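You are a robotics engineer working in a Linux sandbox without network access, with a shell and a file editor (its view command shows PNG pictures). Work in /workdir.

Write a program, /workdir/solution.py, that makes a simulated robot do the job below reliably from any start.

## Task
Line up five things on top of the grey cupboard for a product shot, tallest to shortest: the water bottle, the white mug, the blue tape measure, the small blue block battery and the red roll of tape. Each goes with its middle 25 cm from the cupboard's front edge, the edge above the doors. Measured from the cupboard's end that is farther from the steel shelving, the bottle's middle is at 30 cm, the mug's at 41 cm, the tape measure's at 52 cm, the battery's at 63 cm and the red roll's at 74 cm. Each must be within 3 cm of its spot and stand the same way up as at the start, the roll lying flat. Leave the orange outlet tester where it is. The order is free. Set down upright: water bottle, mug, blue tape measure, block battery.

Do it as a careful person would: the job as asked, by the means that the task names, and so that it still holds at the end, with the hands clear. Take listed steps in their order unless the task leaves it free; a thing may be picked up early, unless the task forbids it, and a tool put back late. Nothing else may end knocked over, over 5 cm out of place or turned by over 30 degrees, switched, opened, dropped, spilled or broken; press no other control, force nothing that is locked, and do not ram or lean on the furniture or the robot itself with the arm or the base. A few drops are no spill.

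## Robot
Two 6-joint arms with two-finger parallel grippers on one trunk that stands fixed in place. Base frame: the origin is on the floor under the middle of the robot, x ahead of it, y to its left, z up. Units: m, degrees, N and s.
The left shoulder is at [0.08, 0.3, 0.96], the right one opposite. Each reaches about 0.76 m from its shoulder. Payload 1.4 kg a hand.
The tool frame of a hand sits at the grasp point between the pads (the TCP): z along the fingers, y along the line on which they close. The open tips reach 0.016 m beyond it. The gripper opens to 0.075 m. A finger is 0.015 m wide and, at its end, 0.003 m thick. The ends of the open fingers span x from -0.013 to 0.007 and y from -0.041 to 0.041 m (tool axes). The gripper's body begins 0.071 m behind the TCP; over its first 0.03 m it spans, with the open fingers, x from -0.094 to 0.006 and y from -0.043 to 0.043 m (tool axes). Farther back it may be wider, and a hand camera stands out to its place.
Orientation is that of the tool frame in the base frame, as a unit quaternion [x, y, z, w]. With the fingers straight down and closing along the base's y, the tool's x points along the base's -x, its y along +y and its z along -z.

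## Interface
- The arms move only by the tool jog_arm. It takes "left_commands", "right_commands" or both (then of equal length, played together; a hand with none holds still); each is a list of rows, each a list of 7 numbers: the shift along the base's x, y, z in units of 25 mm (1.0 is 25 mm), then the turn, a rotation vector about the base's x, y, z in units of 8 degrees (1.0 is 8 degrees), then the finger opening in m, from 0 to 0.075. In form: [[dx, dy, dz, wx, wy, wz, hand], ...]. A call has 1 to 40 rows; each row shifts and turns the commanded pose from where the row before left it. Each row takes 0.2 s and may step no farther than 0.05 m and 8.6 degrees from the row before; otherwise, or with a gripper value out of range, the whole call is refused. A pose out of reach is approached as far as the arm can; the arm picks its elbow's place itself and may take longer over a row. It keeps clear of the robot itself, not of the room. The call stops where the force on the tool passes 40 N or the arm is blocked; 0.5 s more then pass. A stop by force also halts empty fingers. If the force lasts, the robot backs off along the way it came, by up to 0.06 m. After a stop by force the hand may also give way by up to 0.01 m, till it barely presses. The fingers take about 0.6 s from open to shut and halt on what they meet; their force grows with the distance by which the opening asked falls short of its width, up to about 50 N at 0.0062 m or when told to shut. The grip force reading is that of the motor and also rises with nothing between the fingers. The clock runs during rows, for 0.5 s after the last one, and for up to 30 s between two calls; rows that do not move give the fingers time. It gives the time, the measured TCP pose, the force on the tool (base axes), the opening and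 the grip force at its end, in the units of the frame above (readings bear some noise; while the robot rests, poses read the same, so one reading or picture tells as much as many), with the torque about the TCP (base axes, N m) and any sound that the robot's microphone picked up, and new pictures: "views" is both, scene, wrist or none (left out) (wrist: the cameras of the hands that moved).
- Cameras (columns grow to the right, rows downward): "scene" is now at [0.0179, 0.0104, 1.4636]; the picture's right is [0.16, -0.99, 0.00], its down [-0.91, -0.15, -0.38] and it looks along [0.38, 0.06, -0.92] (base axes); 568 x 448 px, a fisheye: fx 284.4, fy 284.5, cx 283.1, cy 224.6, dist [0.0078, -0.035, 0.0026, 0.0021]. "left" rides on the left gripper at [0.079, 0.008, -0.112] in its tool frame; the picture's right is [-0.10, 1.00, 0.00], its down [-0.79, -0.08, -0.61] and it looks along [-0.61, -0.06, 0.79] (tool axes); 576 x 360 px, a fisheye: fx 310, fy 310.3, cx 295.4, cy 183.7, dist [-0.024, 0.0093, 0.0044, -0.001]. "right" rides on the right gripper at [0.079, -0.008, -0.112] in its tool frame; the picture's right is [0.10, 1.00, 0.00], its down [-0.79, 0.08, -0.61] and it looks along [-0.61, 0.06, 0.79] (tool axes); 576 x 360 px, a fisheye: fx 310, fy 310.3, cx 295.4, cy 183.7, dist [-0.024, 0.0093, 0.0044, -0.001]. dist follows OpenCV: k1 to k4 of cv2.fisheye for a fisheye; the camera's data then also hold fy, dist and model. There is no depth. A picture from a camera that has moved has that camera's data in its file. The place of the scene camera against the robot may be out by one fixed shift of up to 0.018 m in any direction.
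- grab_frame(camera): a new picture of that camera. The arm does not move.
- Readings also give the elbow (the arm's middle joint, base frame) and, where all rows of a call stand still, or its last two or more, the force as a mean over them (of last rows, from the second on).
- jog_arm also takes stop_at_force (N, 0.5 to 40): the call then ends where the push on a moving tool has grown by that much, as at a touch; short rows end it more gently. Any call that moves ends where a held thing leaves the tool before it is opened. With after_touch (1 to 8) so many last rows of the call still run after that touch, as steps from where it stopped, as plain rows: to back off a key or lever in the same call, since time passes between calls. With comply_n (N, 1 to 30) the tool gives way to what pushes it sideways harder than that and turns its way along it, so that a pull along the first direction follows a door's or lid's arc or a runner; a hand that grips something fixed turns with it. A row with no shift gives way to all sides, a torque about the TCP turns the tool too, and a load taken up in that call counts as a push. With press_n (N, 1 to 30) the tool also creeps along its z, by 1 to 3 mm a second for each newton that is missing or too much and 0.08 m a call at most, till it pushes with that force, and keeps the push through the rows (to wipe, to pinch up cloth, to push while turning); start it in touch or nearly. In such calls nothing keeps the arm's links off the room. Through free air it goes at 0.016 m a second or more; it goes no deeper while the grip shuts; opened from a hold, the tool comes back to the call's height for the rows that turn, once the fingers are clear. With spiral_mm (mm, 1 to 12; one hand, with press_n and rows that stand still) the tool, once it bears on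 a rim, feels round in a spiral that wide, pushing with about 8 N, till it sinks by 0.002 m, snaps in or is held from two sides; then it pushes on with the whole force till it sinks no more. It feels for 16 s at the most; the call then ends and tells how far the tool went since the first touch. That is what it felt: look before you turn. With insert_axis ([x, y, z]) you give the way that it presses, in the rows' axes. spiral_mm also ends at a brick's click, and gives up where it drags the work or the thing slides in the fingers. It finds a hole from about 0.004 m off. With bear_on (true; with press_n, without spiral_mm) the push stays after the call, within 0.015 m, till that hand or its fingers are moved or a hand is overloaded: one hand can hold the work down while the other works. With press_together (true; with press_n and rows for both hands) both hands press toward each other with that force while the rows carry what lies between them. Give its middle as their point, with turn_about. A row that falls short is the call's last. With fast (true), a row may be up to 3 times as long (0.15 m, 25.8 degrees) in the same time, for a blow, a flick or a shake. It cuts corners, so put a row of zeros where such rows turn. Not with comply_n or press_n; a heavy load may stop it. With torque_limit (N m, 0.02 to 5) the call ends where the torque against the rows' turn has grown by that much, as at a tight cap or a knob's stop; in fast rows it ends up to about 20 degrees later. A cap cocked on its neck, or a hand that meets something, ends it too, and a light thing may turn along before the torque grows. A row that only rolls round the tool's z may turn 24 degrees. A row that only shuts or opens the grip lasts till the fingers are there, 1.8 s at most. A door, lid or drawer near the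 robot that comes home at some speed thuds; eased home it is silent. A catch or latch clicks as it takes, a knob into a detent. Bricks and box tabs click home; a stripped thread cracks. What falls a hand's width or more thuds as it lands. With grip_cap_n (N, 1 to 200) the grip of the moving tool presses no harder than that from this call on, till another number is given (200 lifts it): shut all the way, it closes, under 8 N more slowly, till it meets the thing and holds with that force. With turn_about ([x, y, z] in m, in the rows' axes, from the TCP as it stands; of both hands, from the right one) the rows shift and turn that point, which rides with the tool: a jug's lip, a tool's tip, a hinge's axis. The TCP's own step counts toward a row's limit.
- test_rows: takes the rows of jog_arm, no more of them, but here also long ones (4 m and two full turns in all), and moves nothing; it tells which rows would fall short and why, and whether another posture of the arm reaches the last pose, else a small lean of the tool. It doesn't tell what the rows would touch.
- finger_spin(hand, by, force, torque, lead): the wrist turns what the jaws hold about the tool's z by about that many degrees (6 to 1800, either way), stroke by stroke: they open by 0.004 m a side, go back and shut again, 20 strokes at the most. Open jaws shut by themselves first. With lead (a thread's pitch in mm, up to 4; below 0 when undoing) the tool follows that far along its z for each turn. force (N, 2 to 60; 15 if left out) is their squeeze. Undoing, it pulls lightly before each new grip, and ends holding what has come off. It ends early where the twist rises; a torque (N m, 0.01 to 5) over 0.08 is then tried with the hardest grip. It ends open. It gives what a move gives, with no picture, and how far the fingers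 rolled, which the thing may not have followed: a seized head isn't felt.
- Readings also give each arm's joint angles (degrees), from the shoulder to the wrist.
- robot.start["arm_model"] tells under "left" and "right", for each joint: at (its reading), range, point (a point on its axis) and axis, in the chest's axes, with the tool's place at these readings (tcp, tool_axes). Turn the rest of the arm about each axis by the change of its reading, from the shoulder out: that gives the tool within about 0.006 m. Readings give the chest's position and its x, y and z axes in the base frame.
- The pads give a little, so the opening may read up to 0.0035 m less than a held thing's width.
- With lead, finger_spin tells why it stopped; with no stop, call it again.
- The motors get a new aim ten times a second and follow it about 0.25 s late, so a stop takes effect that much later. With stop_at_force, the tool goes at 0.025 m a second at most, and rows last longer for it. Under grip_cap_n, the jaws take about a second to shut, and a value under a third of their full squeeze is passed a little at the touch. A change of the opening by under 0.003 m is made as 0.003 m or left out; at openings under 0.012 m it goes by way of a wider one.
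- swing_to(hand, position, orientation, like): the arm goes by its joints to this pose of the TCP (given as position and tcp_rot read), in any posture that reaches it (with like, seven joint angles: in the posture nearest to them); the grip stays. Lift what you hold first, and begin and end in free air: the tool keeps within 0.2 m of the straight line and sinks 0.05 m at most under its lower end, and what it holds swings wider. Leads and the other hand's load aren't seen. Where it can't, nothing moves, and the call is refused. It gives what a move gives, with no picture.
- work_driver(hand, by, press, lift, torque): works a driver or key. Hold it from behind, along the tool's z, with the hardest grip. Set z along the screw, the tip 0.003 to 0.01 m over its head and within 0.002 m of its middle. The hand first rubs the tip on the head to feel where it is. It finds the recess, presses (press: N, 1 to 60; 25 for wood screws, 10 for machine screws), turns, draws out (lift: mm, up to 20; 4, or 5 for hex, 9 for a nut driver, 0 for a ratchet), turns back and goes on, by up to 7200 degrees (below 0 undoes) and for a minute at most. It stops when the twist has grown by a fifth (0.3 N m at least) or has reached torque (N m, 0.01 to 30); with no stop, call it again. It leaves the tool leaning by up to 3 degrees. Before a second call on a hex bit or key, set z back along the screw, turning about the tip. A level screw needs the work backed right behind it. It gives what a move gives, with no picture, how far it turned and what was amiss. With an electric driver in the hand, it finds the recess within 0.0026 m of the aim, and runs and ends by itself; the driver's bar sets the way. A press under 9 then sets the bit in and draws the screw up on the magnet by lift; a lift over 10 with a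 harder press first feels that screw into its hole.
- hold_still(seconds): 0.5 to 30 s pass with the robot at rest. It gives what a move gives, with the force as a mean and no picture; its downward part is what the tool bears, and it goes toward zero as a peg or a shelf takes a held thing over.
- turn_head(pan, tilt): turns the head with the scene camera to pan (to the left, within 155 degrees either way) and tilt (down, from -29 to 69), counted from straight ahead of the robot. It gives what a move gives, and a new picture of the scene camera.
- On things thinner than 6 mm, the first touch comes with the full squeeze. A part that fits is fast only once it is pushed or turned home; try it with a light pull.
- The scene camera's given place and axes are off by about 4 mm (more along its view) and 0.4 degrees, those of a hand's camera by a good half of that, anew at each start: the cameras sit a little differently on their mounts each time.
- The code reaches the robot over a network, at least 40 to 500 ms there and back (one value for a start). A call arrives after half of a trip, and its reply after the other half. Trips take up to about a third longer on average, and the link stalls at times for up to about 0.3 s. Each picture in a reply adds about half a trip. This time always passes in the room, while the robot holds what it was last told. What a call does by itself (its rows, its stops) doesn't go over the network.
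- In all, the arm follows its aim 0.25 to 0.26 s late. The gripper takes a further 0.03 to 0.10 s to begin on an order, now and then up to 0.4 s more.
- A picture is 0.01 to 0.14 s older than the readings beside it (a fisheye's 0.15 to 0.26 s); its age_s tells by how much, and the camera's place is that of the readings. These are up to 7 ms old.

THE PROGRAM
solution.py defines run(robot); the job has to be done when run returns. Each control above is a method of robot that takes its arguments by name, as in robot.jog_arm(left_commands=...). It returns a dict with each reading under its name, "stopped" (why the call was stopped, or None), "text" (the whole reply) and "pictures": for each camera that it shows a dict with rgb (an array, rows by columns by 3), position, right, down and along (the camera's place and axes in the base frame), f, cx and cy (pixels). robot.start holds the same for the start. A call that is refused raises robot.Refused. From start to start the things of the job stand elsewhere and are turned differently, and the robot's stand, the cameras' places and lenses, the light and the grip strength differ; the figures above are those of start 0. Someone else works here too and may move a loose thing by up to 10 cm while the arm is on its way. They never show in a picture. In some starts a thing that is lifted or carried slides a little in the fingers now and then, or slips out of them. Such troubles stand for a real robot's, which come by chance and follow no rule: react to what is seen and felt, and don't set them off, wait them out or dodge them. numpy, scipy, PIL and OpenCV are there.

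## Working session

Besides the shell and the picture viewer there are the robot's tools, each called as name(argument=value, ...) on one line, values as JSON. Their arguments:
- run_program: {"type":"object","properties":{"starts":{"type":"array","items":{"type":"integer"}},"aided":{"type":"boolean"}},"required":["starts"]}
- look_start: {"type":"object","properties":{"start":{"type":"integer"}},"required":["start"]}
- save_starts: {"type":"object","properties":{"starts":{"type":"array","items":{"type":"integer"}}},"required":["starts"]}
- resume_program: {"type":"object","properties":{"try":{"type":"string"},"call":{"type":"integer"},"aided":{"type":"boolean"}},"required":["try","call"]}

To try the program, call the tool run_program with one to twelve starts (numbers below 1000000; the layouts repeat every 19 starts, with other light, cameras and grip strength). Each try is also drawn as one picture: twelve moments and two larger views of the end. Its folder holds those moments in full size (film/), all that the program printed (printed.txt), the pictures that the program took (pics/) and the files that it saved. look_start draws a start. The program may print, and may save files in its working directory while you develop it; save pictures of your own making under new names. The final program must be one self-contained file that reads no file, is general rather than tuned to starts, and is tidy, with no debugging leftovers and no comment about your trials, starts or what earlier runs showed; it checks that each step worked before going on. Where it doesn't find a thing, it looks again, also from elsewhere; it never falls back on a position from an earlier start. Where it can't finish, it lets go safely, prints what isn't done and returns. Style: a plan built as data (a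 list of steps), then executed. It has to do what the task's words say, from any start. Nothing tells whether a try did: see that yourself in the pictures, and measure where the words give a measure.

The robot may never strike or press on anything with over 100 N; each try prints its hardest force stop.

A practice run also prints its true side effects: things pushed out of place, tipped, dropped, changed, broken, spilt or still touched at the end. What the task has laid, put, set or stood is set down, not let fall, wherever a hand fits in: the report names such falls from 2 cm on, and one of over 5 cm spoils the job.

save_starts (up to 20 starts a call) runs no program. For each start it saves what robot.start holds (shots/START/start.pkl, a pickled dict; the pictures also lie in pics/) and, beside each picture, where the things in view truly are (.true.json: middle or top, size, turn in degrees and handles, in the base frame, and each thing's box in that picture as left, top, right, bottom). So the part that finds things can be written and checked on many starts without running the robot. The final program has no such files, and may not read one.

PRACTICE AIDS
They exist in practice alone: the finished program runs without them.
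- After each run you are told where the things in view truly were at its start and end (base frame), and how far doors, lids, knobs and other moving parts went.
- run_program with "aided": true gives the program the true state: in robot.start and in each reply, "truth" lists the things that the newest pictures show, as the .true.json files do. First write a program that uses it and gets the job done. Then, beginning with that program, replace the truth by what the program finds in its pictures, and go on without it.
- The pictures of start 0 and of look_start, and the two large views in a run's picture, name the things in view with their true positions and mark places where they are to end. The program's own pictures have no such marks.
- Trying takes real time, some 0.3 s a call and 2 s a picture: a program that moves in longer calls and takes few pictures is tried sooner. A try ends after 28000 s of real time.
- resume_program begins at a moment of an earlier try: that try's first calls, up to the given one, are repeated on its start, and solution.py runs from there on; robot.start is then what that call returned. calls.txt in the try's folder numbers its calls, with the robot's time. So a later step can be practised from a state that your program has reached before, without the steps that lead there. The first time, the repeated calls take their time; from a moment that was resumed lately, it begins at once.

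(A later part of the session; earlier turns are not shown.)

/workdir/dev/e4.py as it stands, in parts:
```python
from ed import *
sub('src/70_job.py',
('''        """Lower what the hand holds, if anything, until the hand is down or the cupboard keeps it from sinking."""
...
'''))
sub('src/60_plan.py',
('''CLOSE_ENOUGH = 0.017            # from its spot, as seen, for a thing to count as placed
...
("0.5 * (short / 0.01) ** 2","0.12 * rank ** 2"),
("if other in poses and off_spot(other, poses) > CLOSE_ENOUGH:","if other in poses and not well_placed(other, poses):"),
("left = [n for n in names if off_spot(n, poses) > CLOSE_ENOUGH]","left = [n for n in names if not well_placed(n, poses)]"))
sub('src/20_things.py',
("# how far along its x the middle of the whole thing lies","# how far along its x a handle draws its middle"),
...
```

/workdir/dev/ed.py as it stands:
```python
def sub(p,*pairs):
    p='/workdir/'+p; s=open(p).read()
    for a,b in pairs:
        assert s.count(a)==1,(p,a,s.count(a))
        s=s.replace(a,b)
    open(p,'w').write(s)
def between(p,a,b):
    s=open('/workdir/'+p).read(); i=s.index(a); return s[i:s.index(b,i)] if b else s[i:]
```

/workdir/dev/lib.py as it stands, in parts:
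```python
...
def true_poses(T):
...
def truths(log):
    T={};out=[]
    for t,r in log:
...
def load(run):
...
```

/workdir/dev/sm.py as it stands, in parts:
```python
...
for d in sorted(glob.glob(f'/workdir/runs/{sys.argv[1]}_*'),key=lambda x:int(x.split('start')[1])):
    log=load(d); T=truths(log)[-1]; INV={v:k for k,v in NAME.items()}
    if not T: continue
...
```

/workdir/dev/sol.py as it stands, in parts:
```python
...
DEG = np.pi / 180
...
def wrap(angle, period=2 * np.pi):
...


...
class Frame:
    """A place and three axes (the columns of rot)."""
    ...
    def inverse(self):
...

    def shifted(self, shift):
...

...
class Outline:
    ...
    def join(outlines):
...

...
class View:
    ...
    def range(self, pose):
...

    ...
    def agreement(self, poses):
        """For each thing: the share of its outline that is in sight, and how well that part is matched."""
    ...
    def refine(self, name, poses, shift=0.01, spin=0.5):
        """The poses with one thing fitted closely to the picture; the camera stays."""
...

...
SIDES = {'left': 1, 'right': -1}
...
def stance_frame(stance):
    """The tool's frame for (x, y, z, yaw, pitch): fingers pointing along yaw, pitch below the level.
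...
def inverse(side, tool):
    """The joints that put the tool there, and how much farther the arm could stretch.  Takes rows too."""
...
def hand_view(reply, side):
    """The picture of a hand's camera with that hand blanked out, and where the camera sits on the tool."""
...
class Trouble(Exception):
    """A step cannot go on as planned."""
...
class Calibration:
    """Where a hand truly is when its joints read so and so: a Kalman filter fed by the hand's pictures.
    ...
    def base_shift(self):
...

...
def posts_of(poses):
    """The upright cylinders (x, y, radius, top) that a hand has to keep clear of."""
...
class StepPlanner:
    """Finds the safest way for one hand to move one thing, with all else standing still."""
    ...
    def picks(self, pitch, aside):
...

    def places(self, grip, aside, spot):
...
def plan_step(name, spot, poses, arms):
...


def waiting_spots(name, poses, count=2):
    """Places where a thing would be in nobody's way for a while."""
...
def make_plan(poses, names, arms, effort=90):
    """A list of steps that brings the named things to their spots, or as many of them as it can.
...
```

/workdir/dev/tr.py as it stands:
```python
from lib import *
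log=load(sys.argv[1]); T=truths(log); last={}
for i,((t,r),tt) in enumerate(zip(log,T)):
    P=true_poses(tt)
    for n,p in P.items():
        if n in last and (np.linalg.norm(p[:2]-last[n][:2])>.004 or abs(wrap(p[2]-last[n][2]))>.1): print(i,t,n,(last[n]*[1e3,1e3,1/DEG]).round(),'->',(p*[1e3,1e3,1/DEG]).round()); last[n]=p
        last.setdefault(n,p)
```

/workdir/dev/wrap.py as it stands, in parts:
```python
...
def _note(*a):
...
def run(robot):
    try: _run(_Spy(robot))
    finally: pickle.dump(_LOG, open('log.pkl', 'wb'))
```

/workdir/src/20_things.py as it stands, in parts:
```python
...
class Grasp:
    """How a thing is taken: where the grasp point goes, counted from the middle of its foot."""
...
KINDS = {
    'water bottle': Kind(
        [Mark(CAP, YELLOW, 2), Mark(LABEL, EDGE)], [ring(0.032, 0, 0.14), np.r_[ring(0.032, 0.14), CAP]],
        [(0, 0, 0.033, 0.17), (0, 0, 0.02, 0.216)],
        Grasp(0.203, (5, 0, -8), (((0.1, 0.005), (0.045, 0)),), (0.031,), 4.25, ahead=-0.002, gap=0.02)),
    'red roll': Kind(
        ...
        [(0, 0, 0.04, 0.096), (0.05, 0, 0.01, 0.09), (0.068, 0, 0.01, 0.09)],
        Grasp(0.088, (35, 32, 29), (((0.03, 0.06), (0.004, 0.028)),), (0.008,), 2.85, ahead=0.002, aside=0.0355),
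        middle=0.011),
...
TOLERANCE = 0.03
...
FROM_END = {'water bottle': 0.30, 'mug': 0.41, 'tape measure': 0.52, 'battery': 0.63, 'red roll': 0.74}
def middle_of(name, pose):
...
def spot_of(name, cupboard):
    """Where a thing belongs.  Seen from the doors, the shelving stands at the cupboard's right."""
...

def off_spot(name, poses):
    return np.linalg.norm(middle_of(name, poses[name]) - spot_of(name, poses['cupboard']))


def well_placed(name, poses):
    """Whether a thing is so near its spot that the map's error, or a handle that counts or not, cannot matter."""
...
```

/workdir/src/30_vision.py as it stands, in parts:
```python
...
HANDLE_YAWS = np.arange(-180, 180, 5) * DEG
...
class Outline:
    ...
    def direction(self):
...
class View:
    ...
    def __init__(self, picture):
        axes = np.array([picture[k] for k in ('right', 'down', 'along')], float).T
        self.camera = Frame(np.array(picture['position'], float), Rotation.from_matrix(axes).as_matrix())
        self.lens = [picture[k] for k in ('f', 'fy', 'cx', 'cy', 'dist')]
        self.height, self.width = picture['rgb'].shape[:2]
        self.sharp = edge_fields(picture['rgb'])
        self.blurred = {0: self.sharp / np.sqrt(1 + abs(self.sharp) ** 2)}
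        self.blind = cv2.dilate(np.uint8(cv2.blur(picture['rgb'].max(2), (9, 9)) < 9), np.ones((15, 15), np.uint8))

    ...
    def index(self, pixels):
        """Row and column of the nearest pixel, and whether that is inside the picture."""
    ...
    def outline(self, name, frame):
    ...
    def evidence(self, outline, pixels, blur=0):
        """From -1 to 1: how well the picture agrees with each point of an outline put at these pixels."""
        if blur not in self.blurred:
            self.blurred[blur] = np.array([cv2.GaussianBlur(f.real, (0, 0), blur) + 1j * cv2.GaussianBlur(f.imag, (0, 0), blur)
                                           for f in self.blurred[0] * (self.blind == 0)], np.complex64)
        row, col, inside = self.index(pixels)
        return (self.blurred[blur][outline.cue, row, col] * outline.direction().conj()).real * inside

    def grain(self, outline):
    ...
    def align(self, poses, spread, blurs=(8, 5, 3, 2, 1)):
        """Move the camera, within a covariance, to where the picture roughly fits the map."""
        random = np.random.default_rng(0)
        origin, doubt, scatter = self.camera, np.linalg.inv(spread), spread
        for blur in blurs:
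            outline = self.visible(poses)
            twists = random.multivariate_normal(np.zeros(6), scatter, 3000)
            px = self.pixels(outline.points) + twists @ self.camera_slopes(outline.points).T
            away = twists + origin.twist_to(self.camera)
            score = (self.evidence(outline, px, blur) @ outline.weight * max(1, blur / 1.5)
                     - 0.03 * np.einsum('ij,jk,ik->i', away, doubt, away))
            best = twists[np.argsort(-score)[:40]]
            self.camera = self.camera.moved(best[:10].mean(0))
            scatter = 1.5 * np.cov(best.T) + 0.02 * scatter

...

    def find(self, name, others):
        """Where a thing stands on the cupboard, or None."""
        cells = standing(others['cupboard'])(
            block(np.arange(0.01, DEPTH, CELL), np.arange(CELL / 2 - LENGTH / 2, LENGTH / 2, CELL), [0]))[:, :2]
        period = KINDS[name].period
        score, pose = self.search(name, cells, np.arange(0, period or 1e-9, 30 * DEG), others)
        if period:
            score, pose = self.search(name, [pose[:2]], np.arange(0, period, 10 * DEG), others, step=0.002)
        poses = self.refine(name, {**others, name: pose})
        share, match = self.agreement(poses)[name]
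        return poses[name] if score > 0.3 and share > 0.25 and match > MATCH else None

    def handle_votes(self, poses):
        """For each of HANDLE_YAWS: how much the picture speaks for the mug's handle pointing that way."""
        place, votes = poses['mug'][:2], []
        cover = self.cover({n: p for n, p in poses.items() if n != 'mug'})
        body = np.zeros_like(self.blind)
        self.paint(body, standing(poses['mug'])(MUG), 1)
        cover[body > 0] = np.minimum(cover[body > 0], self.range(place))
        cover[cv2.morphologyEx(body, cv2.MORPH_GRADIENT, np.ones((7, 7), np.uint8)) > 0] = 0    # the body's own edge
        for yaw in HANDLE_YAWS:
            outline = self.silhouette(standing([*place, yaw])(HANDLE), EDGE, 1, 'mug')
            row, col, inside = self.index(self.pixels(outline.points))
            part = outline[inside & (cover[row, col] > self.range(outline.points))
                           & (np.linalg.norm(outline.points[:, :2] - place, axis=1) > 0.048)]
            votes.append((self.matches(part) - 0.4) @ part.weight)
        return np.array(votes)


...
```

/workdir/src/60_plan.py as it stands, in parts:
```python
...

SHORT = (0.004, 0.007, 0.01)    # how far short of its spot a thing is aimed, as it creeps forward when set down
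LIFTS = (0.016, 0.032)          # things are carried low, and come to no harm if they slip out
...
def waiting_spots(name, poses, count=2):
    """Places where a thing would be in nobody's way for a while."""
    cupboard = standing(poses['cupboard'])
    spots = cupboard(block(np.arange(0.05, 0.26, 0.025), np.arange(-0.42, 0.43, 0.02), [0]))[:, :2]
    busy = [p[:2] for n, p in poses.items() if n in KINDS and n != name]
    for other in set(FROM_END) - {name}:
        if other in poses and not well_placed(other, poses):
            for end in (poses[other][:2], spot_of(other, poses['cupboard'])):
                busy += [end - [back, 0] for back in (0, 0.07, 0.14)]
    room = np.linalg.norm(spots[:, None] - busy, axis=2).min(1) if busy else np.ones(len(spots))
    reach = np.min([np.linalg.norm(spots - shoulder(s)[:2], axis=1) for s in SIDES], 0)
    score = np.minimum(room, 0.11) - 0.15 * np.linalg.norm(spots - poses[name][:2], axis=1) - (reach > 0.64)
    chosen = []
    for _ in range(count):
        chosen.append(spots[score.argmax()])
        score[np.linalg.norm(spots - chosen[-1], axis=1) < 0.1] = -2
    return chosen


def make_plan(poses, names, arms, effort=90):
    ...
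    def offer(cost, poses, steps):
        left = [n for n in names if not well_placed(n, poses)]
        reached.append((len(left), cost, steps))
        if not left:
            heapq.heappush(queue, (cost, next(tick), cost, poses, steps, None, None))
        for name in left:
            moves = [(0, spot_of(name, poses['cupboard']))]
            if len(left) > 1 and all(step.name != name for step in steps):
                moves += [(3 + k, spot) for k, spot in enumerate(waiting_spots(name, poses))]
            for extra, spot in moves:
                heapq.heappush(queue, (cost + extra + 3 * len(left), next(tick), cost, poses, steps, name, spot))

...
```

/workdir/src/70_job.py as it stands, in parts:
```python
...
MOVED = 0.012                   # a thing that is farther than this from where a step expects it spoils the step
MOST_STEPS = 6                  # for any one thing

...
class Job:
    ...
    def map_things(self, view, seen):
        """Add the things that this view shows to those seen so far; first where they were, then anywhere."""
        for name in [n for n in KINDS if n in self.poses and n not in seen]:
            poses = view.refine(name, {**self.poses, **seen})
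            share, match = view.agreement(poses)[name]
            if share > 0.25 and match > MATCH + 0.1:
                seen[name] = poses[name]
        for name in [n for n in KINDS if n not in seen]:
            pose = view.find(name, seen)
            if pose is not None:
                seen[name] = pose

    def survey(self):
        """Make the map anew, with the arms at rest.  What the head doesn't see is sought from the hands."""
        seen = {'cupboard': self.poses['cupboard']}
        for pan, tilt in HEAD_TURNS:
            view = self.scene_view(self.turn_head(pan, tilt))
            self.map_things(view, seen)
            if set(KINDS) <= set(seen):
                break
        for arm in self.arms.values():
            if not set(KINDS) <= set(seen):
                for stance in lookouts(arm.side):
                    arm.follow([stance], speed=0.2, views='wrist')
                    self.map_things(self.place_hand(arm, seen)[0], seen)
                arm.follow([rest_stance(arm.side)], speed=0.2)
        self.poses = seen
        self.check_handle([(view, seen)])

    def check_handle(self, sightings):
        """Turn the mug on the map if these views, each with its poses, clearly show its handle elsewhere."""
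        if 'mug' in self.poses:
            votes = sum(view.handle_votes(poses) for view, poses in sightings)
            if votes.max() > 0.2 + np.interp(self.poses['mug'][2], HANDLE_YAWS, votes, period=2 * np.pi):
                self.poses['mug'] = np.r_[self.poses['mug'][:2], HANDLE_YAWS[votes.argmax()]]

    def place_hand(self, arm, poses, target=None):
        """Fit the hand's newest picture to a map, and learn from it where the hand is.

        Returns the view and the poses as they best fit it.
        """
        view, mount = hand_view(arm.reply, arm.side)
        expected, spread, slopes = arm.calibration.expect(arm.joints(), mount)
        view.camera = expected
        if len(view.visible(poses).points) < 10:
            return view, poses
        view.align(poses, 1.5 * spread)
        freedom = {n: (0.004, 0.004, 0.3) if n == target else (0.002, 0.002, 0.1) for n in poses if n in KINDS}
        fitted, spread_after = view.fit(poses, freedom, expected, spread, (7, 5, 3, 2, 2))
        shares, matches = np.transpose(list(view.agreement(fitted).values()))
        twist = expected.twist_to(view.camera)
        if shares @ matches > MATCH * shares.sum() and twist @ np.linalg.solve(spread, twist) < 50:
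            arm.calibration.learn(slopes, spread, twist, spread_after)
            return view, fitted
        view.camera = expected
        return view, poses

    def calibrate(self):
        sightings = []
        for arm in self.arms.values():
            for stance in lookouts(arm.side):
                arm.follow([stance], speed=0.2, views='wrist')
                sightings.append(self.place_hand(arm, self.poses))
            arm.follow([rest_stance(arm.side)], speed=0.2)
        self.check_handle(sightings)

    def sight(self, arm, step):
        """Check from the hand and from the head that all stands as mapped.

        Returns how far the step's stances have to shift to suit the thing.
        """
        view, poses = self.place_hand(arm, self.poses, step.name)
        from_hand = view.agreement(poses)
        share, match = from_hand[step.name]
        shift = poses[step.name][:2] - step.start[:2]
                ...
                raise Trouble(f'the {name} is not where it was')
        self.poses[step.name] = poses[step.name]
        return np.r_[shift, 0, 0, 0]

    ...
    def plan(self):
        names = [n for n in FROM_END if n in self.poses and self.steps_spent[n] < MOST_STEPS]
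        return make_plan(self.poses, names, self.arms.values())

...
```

```bash
cd /workdir/dev; cat > e5.py <<'E'
from ed import *
sub('src/30_vision.py',
('''        self.blurred = {0: self.sharp / np.sqrt(1 + abs(self.sharp) ** 2)}
''','''        self.blur, self.blurred = None, None
'''),
('''        if blur not in self.blurred:
            self.blurred[blur] = np.array([cv2.GaussianBlur(f.real, (0, 0), blur) + 1j * cv2.GaussianBlur(f.imag, (0, 0), blur)
                                           for f in self.blurred[0] * (self.blind == 0)], np.complex64)
        row, col, inside = self.index(pixels)
        return (self.blurred[blur][outline.cue, row, col] * outline.direction().conj()).real * inside
''','''        if blur != self.blur:
            self.blur, self.blurred = blur, self.sharp / np.sqrt(1 + abs(self.sharp) ** 2) * (self.blind == 0)
            if blur:
                for field in self.blurred.view(np.float32).reshape(-1, self.height, self.width, 2):
                    field[:] = cv2.GaussianBlur(field, (0, 0), blur)
        row, col, inside = self.index(pixels)
        return (self.blurred[outline.cue, row, col] * outline.direction().conj()).real * inside
'''),
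('''        place, votes = poses['mug'][:2], []
''','''        if 'mug' not in poses:
            return np.zeros(len(HANDLE_YAWS))
        place, votes = poses['mug'][:2], []
'''),
("random.multivariate_normal(np.zeros(6), scatter, 3000)","random.multivariate_normal(np.zeros(6), scatter, 2500)"))
sub('src/70_job.py',
("self.check_handle([(view, seen)])","self.check_handle(view.handle_votes(seen))"),
(between('src/70_job.py','    def check_handle','    def place_hand'),
'''    def check_handle(self, votes):
        """Turn the mug on the map if the votes are clearly for its handle pointing elsewhere."""
        if 'mug' in self.poses:
            x, y, yaw = self.poses['mug']
            if votes.max() > 0.2 + np.interp(yaw, HANDLE_YAWS, votes, period=2 * np.pi):
                self.poses['mug'] = np.array([x, y, HANDLE_YAWS[votes.argmax()]])

'''),
('''        sightings = []
''','''        votes = 0
'''),
('''                sightings.append(self.place_hand(arm, self.poses))
''','''                view, poses = self.place_hand(arm, self.poses)
                votes = votes + view.handle_votes(poses)
'''),
("self.check_handle(sightings)","self.check_handle(votes)"))
s=open('sm.py').read().replace("    log=load(d);","    if not os.path.exists(d+'/log.pkl'): print(d[14:],'NO LOG'); continue\n    log=load(d);")
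open('sm.py','w').write(s)
s=open('wrap.py').read().replace("    finally: pickle.dump(","    finally: _note('MEM', __import__('resource').getrusage(0).ru_maxrss // 1024); pickle.dump(")
open('wrap.py','w').write(s)
E
python3 e5.py; export OMP_NUM_THREADS=1 OPENBLAS_NUM_THREADS=1; python3 sm.py 014; grep "MAP\|PLAN\|STOP\|TROUB" ../runs/014_start20/notes.txt | cut -c1-180; python3 tr.py 014_start20;  grep "MAP\|PLAN\|STOP\|TROUB" ../runs/014_start22/notes.txt | cut -c1-180; python3 tr.py 014_start22
```

```text
014_start19  wat -2,3 mug 7,0 tap -5,-1 bat 4,0 red 6,0 steps 5 | ; 
014_start20  wat 3,-7 mug -6,3 tap -6,1 bat -1,2 red -4,3 steps 10 | the red roll is not where it was; ; 
014_start21 NO LOG
014_start22  wat 3,-5 mug 3,-6 tap -3,-3 bat 9,-3 red -4,-3 steps 5 | the mug is not where it was; the battery is not where it was; ; 
014_start23  wat 4,-1 mug 5,-5 tap -4,-1 bat 0,-1 red 1,-2 steps 5 | ; 
014_start24 NO LOG
014_start25  wat -2,-4 mug 8,-4 tap -2,-5 bat 0,-3 red 4,-1 steps 5 | ; 
014_start26 NO LOG
014_start27  wat 1,-10 mug 5,-3 tap -4,-1 bat -5,-3 red -9,1 steps 5 | ; 
014_start28  wat -3,-1 mug 9,-2 tap 0,3 bat 3,-2 red -8,2 steps 5 | the right arm: stopped in row 23 (right hand): the held thing left the tool; ; 
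014_start29  wat 1,0 mug 8,0 tap -9,0 bat -3,-1 red 2,2 steps 5 | the red roll is not where it was; ; 
014_start30  wat 3,-2 mug 9,-4 tap -5,-1 bat -6,-1 red 2,3 steps 5 | ; 
MAP 4 cup 481,-145,0 wat 585,76,0 red 505,-235,0 out 577,231,-3 tap 602,-323,3 bat 702,-441,148 mug 551,-67,0
MAP 13 cup 481,-145,0 wat 586,76,0 red 506,-235,0 out 577,231,-3 tap 602,-323,3 bat 703,-442,149 mug 551,-67,0
PLAN wat l 0.2 y-20>-20 p5 | tap r 1.5 y3>10 p33 | bat r 0.9 y-31>10 p35 | red r 1.3 y10>-10 p39 | mug r 6.1 y20>30 p29
MAP 23 cup 481,-145,0 wat 732,46,0 red 506,-235,0 out 577,232,-4 tap 602,-323,4 bat 703,-442,146 mug 551,-67,0
PLAN tap r 1.5 y4>10 p33 | bat r 0.9 y-34>10 p35 | red r 1.3 y10>-10 p39 | mug r 6.2 y20>30 p29
MAP 33 cup 481,-145,0 wat 732,46,0 red 506,-235,0 out 577,231,-3 tap 725,-166,10 bat 703,-442,149 mug 551,-67,0
MAP 44 cup 481,-145,0 wat 732,46,0 red 506,-235,0 out 577,231,-3 tap 725,-166,12 bat 730,-276,177 mug 551,-67,0
TROUBLE 46 approach the red roll is not where it was
MAP 49 cup 481,-145,0 wat 732,46,0 out 577,231,-3 tap 725,-166,11 bat 730,-276,176 mug 551,-67,0 red 533,-288,0
PLAN red r 1.2 y0>-10 p39 | mug r 5.1 y20>30 p29
MAP 59 cup 481,-145,0 wat 732,46,0 red 729,-386,-9 out 577,231,-3 tap 725,-166,12 bat 730,-277,175 mug 551,-67,0
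MAP 69 cup 481,-145,0 wat 732,46,0 red 729,-386,-9 out 577,232,-4 tap 725,-166,12 bat 730,-276,177 mug 702,-57,10
PLAN mug r 5.3 y10>10 p29
MAP 79 cup 481,-145,0 wat 732,46,0 red 729,-386,-9 out 577,231,-3 tap 725,-166,12 bat 730,-276,176 mug 702,-64,10
PLAN mug r 7.0 y30>30 p29
MAP 90 cup 481,-145,0 wat 732,46,0 red 729,-386,-9 out 577,231,-3 tap 725,-166,12 bat 730,-277,175 mug 702,-56,11
PLAN mug r 6.6 y31>30 p29
MAP 101 cup 481,-145,0 wat 732,46,0 red 729,-386,-9 out 577,231,-3 tap 725,-166,13 bat 730,-276,176 mug 703,-53,10
PLAN mug r 7.4 y10>10 p29
MAP 113 cup 481,-145,0 wat 732,46,0 red 729,-386,-9 out 577,231,-3 tap 725,-166,12 bat 730,-276,177 mug 706,-61,10
PLAN mug r 8.6 y30>30 p29
MAP 123 cup 481,-145,0 wat 732,46,0 red 729,-386,-9 out 577,231,-4 tap 725,-166,12 bat 730,-276,177 mug 708,-56,10
PLAN 
18 bring water bottle [570.  71. -78.] -> [717.  43. -78.]
28 bring tape measure [ 591. -328.    0.] -> [ 712. -169.   10.]
39 bring battery [ 690. -445.  -35.] -> [ 717. -278.   11.]
46 approach red roll [ 492. -240. -180.] -> [ 519. -292. -180.]
54 bring red roll [ 519. -292. -180.] -> [ 714. -387.  171.]
64 bring mug [537. -72.   0.] -> [689. -61.   5.]
74 bring mug [689. -61.   5.] -> [689. -67.   9.]
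84 take mug [689. -67.   9.] -> [683. -66.   4.]
85 bring mug [683. -66.   4.] -> [689. -62.   5.]
107 take mug [689. -62.   5.] -> [686. -60.  14.]
108 bring mug [686. -60.  14.] -> [691. -65.  10.]
118 bring mug [691. -65.  10.] -> [692. -61.   6.]
MAP 4 cup 474,-190,0 wat 534,-58,0 red 531,-192,0 out 567,186,177 tap 615,-405,3 bat 694,-449,-12 mug 643,-97,0
MAP 13 cup 474,-190,0 wat 534,-57,0 red 531,-192,0 out 567,185,176 tap 615,-405,3 bat 690,-448,-10 mug 642,-97,0
PLAN wat l 0.4 y-40>-30 p5 D | mug r 1.1 y10>10 p29 | tap r 1.3 y3>20 p33 | bat r 0.7 y-10>0 p35 | red r 1.4 y10>-10 p39
MAP 23 cup 474,-190,0 wat 724,5,10 red 531,-192,0 out 567,186,175 tap 615,-405,3 bat 691,-447,-11 mug 643,-97,0
PLAN mug r 1.2 y10>10 p29 | tap r 1.3 y3>20 p33 | bat r 0.7 y-11>0 p35 | red r 1.4 y10>-10 p39
TROUBLE 24 approach the mug is not where it was
MAP 27 cup 474,-190,0 wat 724,5,10 red 531,-192,0 out 567,185,176 tap 615,-405,3 bat 691,-447,-10 mug 700,-113,0
PLAN mug r 1.2 y10>10 p29 | tap r 1.3 y3>20 p33 | bat r 0.7 y-10>0 p35 | red r 1.5 y10>-10 p39
MAP 37 cup 474,-190,0 wat 725,5,10 red 531,-192,0 out 567,185,177 tap 615,-405,4 bat 691,-447,-11 mug 704,-105,0
PLAN tap r 1.7 y4>30 p33 | bat r 0.7 y-11>0 p35 | red r 1.5 y10>-10 p39
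MAP 47 cup 474,-190,0 wat 724,5,10 red 531,-192,0 out 567,185,178 tap 720,-213,31 bat 690,-447,-14 mug 703,-105,0
TROUBLE 48 approach the battery is not where it was
MAP 51 cup 474,-190,0 wat 724,5,10 red 531,-192,0 out 568,186,176 tap 720,-213,31 bat 691,-447,-15 mug 702,-105,0
PLAN bat r 1.7 y-25>10 p35 | red r 1.8 y10>-10 p39
MAP 61 cup 474,-190,0 wat 724,5,10 red 531,-192,0 out 567,185,177 tap 720,-213,32 bat 727,-322,62 mug 704,-105,0
PLAN red r 1.8 y10>-10 p39
MAP 71 cup 474,-190,0 wat 724,5,10 red 725,-436,-20 out 567,185,176 tap 719,-213,32 bat 728,-322,61 mug 703,-105,0
PLAN 
18 bring water bottle [528. -67. -42.] -> [719.  -4. -32.]
24 approach mug [ 640. -108.    0.] -> [ 690. -122.    0.]
32 bring mug [ 690. -122.    0.] -> [ 702. -117.    3.]
42 bring tape measure [ 609. -415.    0.] -> [ 714. -223.   28.]
55 take battery [ 691. -462.   50.] -> [ 692. -465.   61.]
56 bring battery [ 692. -465.   61.] -> [ 727. -333.   95.]
66 bring red roll [ 523. -201.  -49.] -> [ 713. -443.  -70.]
```

```bash
cd /workdir/dev; export OMP_NUM_THREADS=1 OPENBLAS_NUM_THREADS=1; grep -E "^  (6[0-9]|7[0-9]) " ../runs/014_start20/notes.txt | cut -c1-150; cat > tp.py <<'E'
from lib import *
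class FA:
    def __init__(s,side,cal=None):
        s.side=side; s.calibration=Calibration(side); s.failed_grips=[]
        if cal is not None: s.calibration.state=cal
def setup(run,at=13):
    log=load(run); k=next(i for i in range(at,len(log)) if 'map' in log[i][1]); P=log[k][1]['map']; cal={}
    for t,r in log[:k]:
        if 'dev' in r: cal[r['dev']['side']]=r['dev']['cal']
    return P,[FA(s,cal.get(s)) for s in SIDES]
def ds(s,P): return '%s %s %.1f y%.0f>%.0f p%.0f%s sh%.0f'%(s.name[:3],s.side[0],s.cost,s.carry[0,3]/DEG,s.carry[-1,3]/DEG,s.carry[0,4]/DEG,' D' if len(s.carry)>4 else '',1e3*np.linalg.norm(middle_of(s.name,s.end)-spot_of(s.name,P['cupboard']))) if s else 'None'
if __name__=='__main__':
  for run in sys.argv[1:]:
    P,arms=setup(run); t=time.process_time(); plan=make_plan(P,list(FROM_END),arms)
    print(run[4:],'%.0fs'%(time.process_time()-t),'%.1f'%sum(s.cost for s in plan),' | '.join(ds(s,P) for s in plan))
E
cat > t3.py <<'E'
from tp import *
P,arms=setup('014_start20',23); print(arms[1].calibration.base_shift(), arms[1].calibration.state[:9]/DEG)
s=plan_step('mug',spot_of('mug',P['cupboard']),P,arms); print(ds(s,P))
pl=StepPlanner('mug',P,arms[1])
for p in (35,32,29,26):
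  for aside in (.0355,-.0355):
    k=pl.picks(p*DEG,aside); print(p,aside,[(round(x[0],1),round(x[3][-1,3]/DEG)) for x in k], [(round(x[0],1),round(x[3][-1,3]/DEG),round(1e3*inverse('right',stance_frame(x[3][-1]).shifted(-pl.base_shift))[1])) for x in pl.places(k[0][3][-1],aside,spot_of('mug',P['cupboard']))] if k else '')
E
python3 t3.py
```

```text
  60 approach r t233 aim [ 513  -43 1028   20   29] err [ 1.1 -0.3  1.2 -0.  -0.5] w36.3 F [-6 -4 -3] sl136
  61 approach r t236 aim [538 -35 996  20  29] err [ 0.5 -1.3  0.  -0.3  0.4] w36.3 F [-4 -1  0] sl129
  62 approach r t239 aim [541 -33 968  20  29] err [-1.  -0.8 -0.9  0.1  0.2] w36.3 F [0 0 1] sl141
  63 take r t243 aim [541 -33 968  20  29] err [ 0.1 -1.1  0.3  0.2 -0.2] w9.2 F [-1 -1  2] sl141
  64 bring r t250 aim [694 -27 966  30  29] err [-1.6 -1.5  6.   0.2  0.1] w8.9 F [-2 -1 -1] sl10
  65 set_down r t254 aim [693 -28 972  30  29] err [-0.4  0.2  0.4  0.1  0.5] w8.9 F [7 2 2] sl8
  66 let_go r t256 aim [693 -28 972  30  29] err [ 0.8  1.1 -0.3  0.1  0. ] w37.0 F [-3  0 -1] sl9
  67 withdraw r t259 aim [ 668  -42 1028   30   29] err [ 1.3 -0.1  1.2  0.2 -0.5] w37.0 F [-1  0 -2] sl15
  68 withdraw r t265 aim [ 240 -430 1050  -32   45] err [-0.6  0.3 -0.7 -0.   0.4] w74.7 F [-1  0 -3] sl216
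  70 approach r t273 aim [ 681  -97 1028   10   29] err [-0.8 -0.8  3.1  0.1  0.2] w35.9 F [-6 -2 -1] sl19
  71 approach r t276 aim [706 -93 996  10  29] err [-0.2 -0.8 -0.7  0.   0.2] w35.9 F [-4 -1 -1] sl10
  72 approach r t279 aim [711 -92 968  10  29] err [-0.2  0.4 -1.4  0.2  0. ] w35.9 F [0 1 2] sl16
  73 take r t282 aim [710 -91 968  10  29] err [ 1.3  0.8 -0.5  0.2 -0.2] w9.2 F [-3 -1  2] sl15
  74 bring r t287 aim [719 -93 966  10  29] err [-3.8 -1.9  3.3  0.1  0.6] w9.2 F [-1  0  0] sl11
  75 set_down r t288 aim [715 -95 969  10  29] err [-1.1 -0.2  0.3 -0.2  0.3] w9.2 F [5 2 1] sl11
  76 let_go r t291 aim [715 -95 969  10  29] err [-0.9  0.3  0.2 -0.2  0.3] w37.4 F [-4 -1 -2] sl10
  77 withdraw r t294 aim [ 684 -100 1028   10   29] err [ 0.5  1.1  2.6 -0.  -0.6] w37.4 F [-1 -1 -2] sl17
  78 withdraw r t300 aim [ 240 -430 1050  -32   45] err [-2.2 -1.1 -0.6 -0.   0.3] w75.1 F [ 0  2 -2] sl215
[ 0.0003  0.0082 -0.0022] [ 0.0037 -0.1186 -0.0842 -2.1258  1.4709 -0.8289  0.896   0.1729 -0.1126]
mug r 6.2 y20>30 p29 sh10
35 0.0355 [(np.float64(0.1), 30), (np.float64(0.1), 20), (np.float64(0.1), 40)] []
35 -0.0355 [(np.float64(0.1), 20), (np.float64(0.1), 30), (np.float64(0.1), 10)] []
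32 0.0355 [(np.float64(0.1), 30), (np.float64(0.1), 20), (np.float64(0.1), 40)] []
32 -0.0355 [(np.float64(0.1), 20), (np.float64(0.1), 30), (np.float64(0.1), 10)] []
29 0.0355 [(np.float64(0.0), 30), (np.float64(0.0), 20), (np.float64(0.0), 40)] [(np.float64(3.7), 30, 8)]
29 -0.0355 [(np.float64(0.0), 10), (np.float64(0.0), 20), (np.float64(0.1), 0)] [(np.float64(3.6), 10, 8)]
26 0.0355 [(np.float64(0.0), 30), (np.float64(0.0), 20), (np.float64(0.0), 40)] [(np.float64(0.8), 30, 16), (np.float64(0.8), 40, 15), (np.float64(0.9), 30, 13)]
26 -0.0355 [(np.float64(0.0), 10), (np.float64(0.0), 20), (np.float64(0.1), 0)] [(np.float64(0.6), 10, 16), (np.float64(0.7), 10, 13), (np.float64(0.8), 0, 14)]
```

```bash
cd /workdir/dev; export OMP_NUM_THREADS=1 OPENBLAS_NUM_THREADS=1; cat > yw.py <<'E'
from lib import *
def best_turned(view,name,poses):
    tries=[view.refine(name,{**poses,name:poses[name]+[0,0,s]},0.004) for s in np.arange(0,np.pi-1e-6,30*DEG)]
    m=[view.agreement(p)[name] for p in tries]
    return tries,m
for d in sorted(sum([glob.glob(f'/workdir/runs/{a}') for a in sys.argv[1:]],[])):
    if not os.path.exists(d+'/log.pkl'): continue
    log=load(d); TT=truths(log); line=d[14:]
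    for name in ('battery',):
      for i,(t,r) in enumerate(log):
        if 'fit' not in r or not (t=='calibrate' or r['fit']['target']==name): continue
        v,m=hand_view(r,r['dev']['side']); v.camera=Frame(*r['fit']['camera']); P=r['fit']['poses']
        if name not in P or v.agreement(P)[name][0]<.5: continue
        tp=true_poses(TT[i]).get(name); 
        if tp is None: continue
        tries,m=best_turned(v,name,P); k=int(np.argmax([x[1] for x in m]))
        e=lambda p: round(wrap(p[name][2]-tp[2],np.pi)/DEG)
        if i<=7 and line==d[14:]: line+=' map%+d'%e(r['fit']['before'])
        line+=' %s%+d/%.0f'%(t[0],e(tries[0]),100*m[0][1])+('>%+d/%.0f'%(e(tries[k]),100*m[k][1]) if abs(e(tries[k])-e(tries[0]))>8 else '')
    print(line)
E
(python3 yw.py '014*' > /tmp/a.txt &  python3 yw.py '013*' '012*' > /tmp/b.txt; wait); cat /tmp/a.txt /tmp/b.txt
```

```text
014_start19 map+8 c-25/79>+47/81 c-22/81>+43/82 c+0/79 c-2/84 a-2/84 a-2/83 a+0/80
014_start20 c-2/80 c+3/89 a+3/83 a-1/90 a-1/89
014_start22 map-62 c-63/83>-83/84 c-32/82>+1/87 a-66/42>+1/87 a-37/71>+0/84 a-35/76>+4/82 a-33/80>+2/83
014_start23 map+31 c+12/83 c+11/85 c+43/81>+13/81 c+47/68>-5/84 c+28/80>-1/85 a+3/84 a+4/87 a+5/89>-8/89
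014_start25 map-4 c-27/86>+30/86 c-23/88 c-34/85>+28/86 c-1/82 c-10/88 a+4/85 a+5/84 a+5/85
014_start27 map-10 c-18/82>+46/82 c-17/81>+45/81 c-2/91 c-3/81 a-5/83 a-3/85>-16/86 a-3/84>-15/85
014_start28 map+8 c+8/69 c+4/66 c+4/83 c+1/84 a-3/78 a-3/82 a-2/84
014_start29 c-5/82 a-6/80 a-7/85 a-6/79
014_start30 map-4 c-12/78 c-11/74 c-15/74>-64/75 c+0/87 c+3/86 a+2/84 a+3/82 a+2/85
012_start13 map-20 c-10/67>+60/67 c-13/61>+57/62 c-13/78>+11/78 c-7/79 a-5/79 a-6/86>-15/88 a-4/88
012_start14 map-1 c-13/69>-48/71 c-11/64>-41/64 c+0/88 c+2/86 a-4/84 a-4/88 a-3/87
012_start15 map-14 c+14/80 c+15/82 c-5/85 c-13/79>-3/84 a-8/78 a-8/86>-18/87 a-7/86>-17/87
012_start16 map-12 c+9/84>+25/84 c+8/84>-39/84 c+12/83>-54/84 c-6/85 c-13/85 a-14/80>-3/84 a-14/89 a-14/89
012_start17 map-8 c-19/73 c-18/72 c-5/86 c+1/84 a-18/71 a-18/78 a-13/70
012_start18 map-13 c-9/70 c-7/83 c-12/83 a-4/81 a-4/85 a-4/88
012_start3 map+10 c+8/85>-21/88 c+4/89 a-5/84 a-5/89 a-3/87
012_start7 map-18 c-9/81 c-11/80 c-6/73 c-16/74 a-14/79>-3/83 a-13/86 a-13/88>-2/88
012_start8 map-8 c-13/86 c-11/84 c-1/90 c-2/80 a-10/80>+0/85 a-11/87 a-9/86>+1/87
013_start0 map+6 c-26/80>+47/81 c+2/67>+44/83 c+0/80 c-2/82 a-3/85 a-3/85 a-1/84
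013_start1 c+1/77 c+4/91 a+2/84 a+4/88>-6/88 a+4/88>-6/88
013_start10 c+40/81>-3/86 a-3/84 a-3/87 a-1/85
013_start11 map-6 c-16/75 c-11/77 c+0/88 c+2/84 a-2/82 a-1/82 a-1/84
013_start12 map+2 c-27/85>+40/85 c-26/84 c-2/87 c+0/90 a+2/83 a-6/87 a-5/87
013_start2 map-7 c+23/85 c+19/86 c-1/80 c-2/84 a+6/88 a+6/85>-13/86 a+6/86
013_start4 map+29 c+14/84 c+12/85 c+41/83>+13/84 c+48/68>-6/83 c+23/80>-1/87 a+3/84 a+6/84 a+8/89
013_start5 map-9 c-20/76 c-21/76>+22/76 c-6/83 c-1/82 a-3/80 a-3/79 a-2/86
013_start6 map-2 c-40/73>+76/78 c-1/68>+39/80 c+5/56>+38/76 c+0/86 c-10/88 a-8/85 a-9/85 a-7/86
013_start9 map+10 c+11/51 c-4/46 c+2/83 c+0/83 a-2/78 a-1/85 a+3/82
```

```bash
cd /workdir/dev; cat > e6.py <<'E'
from ed import *
sub('src/20_things.py',
("Grasp(0.088, (35, 32, 29),","Grasp(0.089, (35, 32, 29, 26),"),
(between('src/20_things.py','def off_spot',''),
'''def off_spot(name, poses):
    """How far a thing is from its spot, with an allowance for a handle that may or may not count."""
    return np.linalg.norm(middle_of(name, poses[name]) - spot_of(name, poses['cupboard'])) + KINDS[name].middle / 2
'''))
sub('src/60_plan.py',
("SHORT = (","CLOSE_ENOUGH = 0.019            # from its spot, as seen, for a thing to count as placed\nSHORT = ("),
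("not well_placed(other, poses)","off_spot(other, poses) > CLOSE_ENOUGH"),
("not well_placed(n, poses)","off_spot(n, poses) > CLOSE_ENOUGH"))
sub('src/30_vision.py',
('''    def find(self, name, others):''','''    def try_turns(self, name, poses):
        """The poses with one thing turned, if the picture shows it clearly better so."""
        tries = [poses] + [self.refine(name, {**poses, name: poses[name] + [0, 0, spin]}, shift=0.004)
                           for spin in np.arange(30 * DEG, KINDS[name].period - 1e-6, 30 * DEG)]
        return max(tries, key=lambda tried: self.agreement(tried)[name][1] + 0.06 * (tried is poses))

    def find(self, name, others):'''))
sub('src/70_job.py',
("MOST_STEPS = 6                  # for any one thing","TURNED = 27 * DEG               # and so does one that is turned by more than this\nMOST_STEPS, MOST_TOUCH_UPS = 7, 3     # for any one thing; and for one that is within the tolerance already"),
("poses = view.refine(name, {**self.poses, **seen})","poses = view.refine(name, {**self.poses, **seen}, spin=0.05)"),
('''        from_hand = view.agreement(poses)
''','''        poses = view.try_turns(step.name, poses)
        from_hand = view.agreement(poses)
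'''),
('''        self.poses[step.name] = poses[step.name]
        return''','''        self.poses[step.name], period = poses[step.name], KINDS[step.name].period
        if period and abs(wrap(poses[step.name][2] - step.start[2], period)) > TURNED:
            raise Trouble(f'the {step.name} is turned another way')
        return'''),
('''        names = [n for n in FROM_END if n in self.poses and self.steps_spent[n] < MOST_STEPS]
''','''        names = [n for n in FROM_END if n in self.poses and self.steps_spent[n] < (
            MOST_STEPS if off_spot(n, self.poses) > TOLERANCE - 0.006 else MOST_TOUCH_UPS)]
'''))
E
python3 e6.py; export OMP_NUM_THREADS=1 OPENBLAS_NUM_THREADS=1; python3 tr.py 014_start28; python3 tr.py 014_start29; python3 tp.py 014_start20 014_start22 014_start25 013_start1 012_start14; ./mk.sh
cat > rp.py <<'E'
from tp import *
# random layouts like the shown ones, with a reach error
import json
L=[]
for d in sorted(glob.glob('/workdir/runs/01[23]_*')):
    log=pickle.load(open(d+'/log.pkl','rb')); T=truths(log)[12]; L.append(true_poses(T))
for n in KINDS:
    A=np.array([p[n]-[0,p['cupboard'][1],0] for p in L if n in p]); print(n,A.min(0),A.max(0))
pickle.dump(L,open('layouts.pkl','wb'))
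for a,b in itertools.combinations(FROM_END,2): print(a,b,min(np.linalg.norm(p[a][:2]-p[b][:2]) for p in L).round(3))
E
python3 rp.py
```

```text
18 bring water bottle [513. -95. 140.] -> [714.  -1. 149.]
28 bring mug [ 611. -128.    0.] -> [ 709. -111.   -5.]
38 take battery [ 482. -487.  108.] -> [ 484. -488.  116.]
39 bring battery [ 484. -488.  116.] -> [ 720. -332.   90.]
49 bring tape measure [ 539. -434.    0.] -> [ 717. -218.    0.]
59 bring red roll [ 630. -244.  -10.] -> [ 709. -438.  -28.]
18 bring water bottle [660.  68.  19.] -> [717.  -1.  19.]
27 take mug [ 642. -107.    0.] -> [ 638. -106.    8.]
28 bring mug [ 638. -106.    8.] -> [ 704. -110.    3.]
38 bring tape measure [ 599. -307.    0.] -> [ 708. -220.   10.]
48 bring battery [ 677. -467. -130.] -> [ 715. -331.  -90.]
54 approach red roll [ 554. -237. -109.] -> [ 541. -310. -110.]
62 bring red roll [ 541. -310. -110.] -> [ 718. -438. -120.]
start20 1s 5.8 wat l 0.2 y-20>-20 p5 sh4 | mug r 1.8 y10>10 p26 sh7 | tap r 1.7 y3>20 p33 sh4 | bat r 0.9 y-31>10 p35 sh4 | red r 1.3 y0>-10 p39 sh4
start22 2s 4.9 wat l 0.4 y-40>-30 p5 D sh4 | mug r 1.1 y10>10 p29 sh4 | tap r 1.3 y3>20 p33 sh4 | bat r 0.7 y-10>0 p35 sh4 | red r 1.4 y10>-10 p39 sh7
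start25 2s 4.8 wat l 0.2 y-30>-20 p5 sh4 | mug r 1.2 y0>10 p29 sh4 | tap r 2.0 y3>40 p33 sh4 | bat r 0.7 y-36>10 p39 sh4 | red r 0.7 y10>0 p42 sh4
start1 1s 5.9 wat l 0.2 y-20>-20 p5 sh4 | mug r 1.6 y10>10 p26 sh7 | tap r 1.6 y3>20 p33 sh4 | bat r 1.2 y-39>10 p35 sh4 | red r 1.2 y0>-10 p39 sh4
start14 4s 10.3 wat l 0.3 y-20>-20 p5 sh4 | mug r 1.2 y0>0 p26 sh4 | tap r 4.0 y3>10 p37 D sh10 | bat r 1.0 y-42>10 p35 sh4 | red r 3.9 y0>-10 p39 sh10
water bottle [ 0.499   0.105  -2.7925] [0.662  0.291  2.7576]
red roll [ 0.492  -0.09   -3.1416] [0.63   0.01   2.6529]
outlet tester [0.56  0.375 0.   ] [0.56  0.375 0.   ]
tape measure [ 0.509 -0.235  0.   ] [ 0.665 -0.104  0.   ]
battery [ 0.482  -0.325  -2.8972] [ 0.691  -0.192   2.9147]
mug [ 0.502 -0.015  0.   ] [0.673 0.117 0.   ]
water bottle mug 0.103
water bottle tape measure 0.34
water bottle battery 0.393
water bottle red roll 0.134
mug tape measure 0.16
mug battery 0.226
mug red roll 0.096
tape measure battery 0.067
tape measure red roll 0.083
battery red roll 0.132
```

```bash
cd /workdir/dev; export OMP_NUM_THREADS=1 OPENBLAS_NUM_THREADS=1; cat > rp.py <<'E'
from tp import *
R={'water bottle':(.49,.68,.09,.30),'mug':(.49,.68,-.03,.13),'red roll':(.49,.68,-.10,.02),'tape measure':(.5,.68,-.24,-.10),'battery':(.48,.70,-.33,-.19)}
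def gap(P):
    m=1
    for a,b in itertools.combinations([n for n in P if n in KINDS],2):
        A,B=posts_of({a:P[a]}),posts_of({b:P[b]}); m=min(m,(np.linalg.norm(A[:,None,:2]-B[:,:2],axis=2)-A[:,None,2]-B[:,2]).min())
    return m
def layout(seed):
    g=np.random.default_rng(seed); cy=g.choice([-.15,-.2])
    while 1:
        P={'cupboard':np.array([.4675,cy,0]),'outlet tester':np.array([.56,cy+.375,0])}
        for n,(a,b,c,d) in R.items(): P[n]=np.array([g.uniform(a,b),cy+g.uniform(c,d),g.uniform(0,np.pi) if n=='battery' else 0])
        if gap(P)>.02: break
    arms=[FA(s) for s in SIDES]
    for a in arms: a.calibration.state[9:12]=g.normal(0,.005,3)-[.006,0,0]
    return P,arms
if __name__=='__main__':
  for seed in range(int(sys.argv[1]),int(sys.argv[2])):
    P,arms=layout(seed); t=time.process_time(); plan=make_plan(P,list(FROM_END),arms); Q=dict(P)
    for s in plan: Q[s.name]=s.end
    left=[n for n in FROM_END if off_spot(n,Q)>CLOSE_ENOUGH]; dt=time.process_time()-t
    if left or max(s.cost for s in plan)>5 or dt>15: print(seed,'%.0fs'%dt,'LEFT' if left else '',left,'bx %.0f'%(1e3*arms[1].calibration.state[9]),'cy',P['cupboard'][1],' | '.join(ds(s,P) for s in plan),flush=True)
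E
(timeout 550 python3 rp.py 0 60 > /tmp/a.txt &  timeout 550 python3 rp.py 60 120 > /tmp/b.txt; wait); cat /tmp/a.txt /tmp/b.txt; python3 - <<'E'
from tp import *
for d in sorted(glob.glob('/workdir/runs/01[234]_*')):
    if os.path.exists(d+'/log.pkl'):
        log=pickle.load(open(d+'/log.pkl','rb')); c=[r['dev']['cal'] for t,r in log if 'dev' in r and r['dev']['side']=='right'][-1]; m=[r['map'] for t,r in log if 'map' in r][-1]['cupboard']
        print(round(1e3*(c[9]-m[0]+.4675)),end=' ')
E
```

```text
7 12s  [] bx -19 cy -0.2 wat l 0.5 y-30>-30 p0 sh4 | mug r 1.4 y0>0 p26 D sh4 | tap r 0.6 y0>20 p37 D sh195 | bat r 1.0 y20>0 p35 sh4 | red r 5.3 y20>-10 p39 D sh10 | tap r 1.8 y20>20 p33 D sh4
14 13s LEFT ['tape measure', 'battery', 'red roll'] bx -5 cy -0.15 mug r 1.4 y20>30 p26 sh4 | wat l 0.3 y-20>-20 p5 sh4
3 -16 -7 0 -4 7 -7 5 -7 8 -13 -8 18 6 6 3 7 15 -9 9 -13 -8 6 13 -10 -9 -4 20 
```

```bash
cd /workdir/dev; export OMP_NUM_THREADS=1 OPENBLAS_NUM_THREADS=1; cat > t4.py <<'E'
from rp import *
P,arms=layout(14)
for n,p in P.items(): print(n,(p*[1e3,1e3,1/DEG]).round())
for n in ('tape measure','battery','red roll'):
    pl=StepPlanner(n,P,arms[1])
    print(n,[[(round(float(x[0]),1),round(x[3][-1,3]/DEG)) for x in pl.picks(p*DEG,0)] for p in KINDS[n].grasp.pitches], waiting_spots(n,P), [ds(plan_step(n,s,P,arms),P) for s in [spot_of(n,P['cupboard'])]+waiting_spots(n,P)])
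E
python3 t4.py
```

```text
cupboard [ 468. -150.    0.]
outlet tester [560. 225.   0.]
water bottle [559.  88.   0.]
mug [653. -77.   0.]
red roll [ 594. -159.    0.]
tape measure [ 629. -325.    0.]
battery [ 606. -376.   11.]
tape measure [[], [], [(13.2, 20), (15.7, 0), (16.2, -10)]] [array([ 0.6175, -0.51  ]), array([ 0.5175, -0.49  ])] ['None', 'tap r 14.9 y20>-10 p43 D sh356', 'tap r 14.8 y20>-10 p43 D sh379']
battery [[(5.5, 31)], [(6.0, 31)], [(4.9, 31)]] [array([ 0.6175, -0.51  ]), array([ 0.5175, -0.49  ])] ['None', 'bat r 5.9 y31>-10 p45 sh252', 'bat r 5.9 y31>-10 p45 sh293']
red roll [[(0.2, 20), (0.2, 30), (0.2, 10)], [(0.2, 20), (0.2, 30), (0.2, 10)]] [array([ 0.5175, -0.23  ]), array([ 0.6675, -0.47  ])] ['None', 'red r 0.4 y20>10 p42 sh259', 'red r 1.1 y20>10 p42 D sh97']
```

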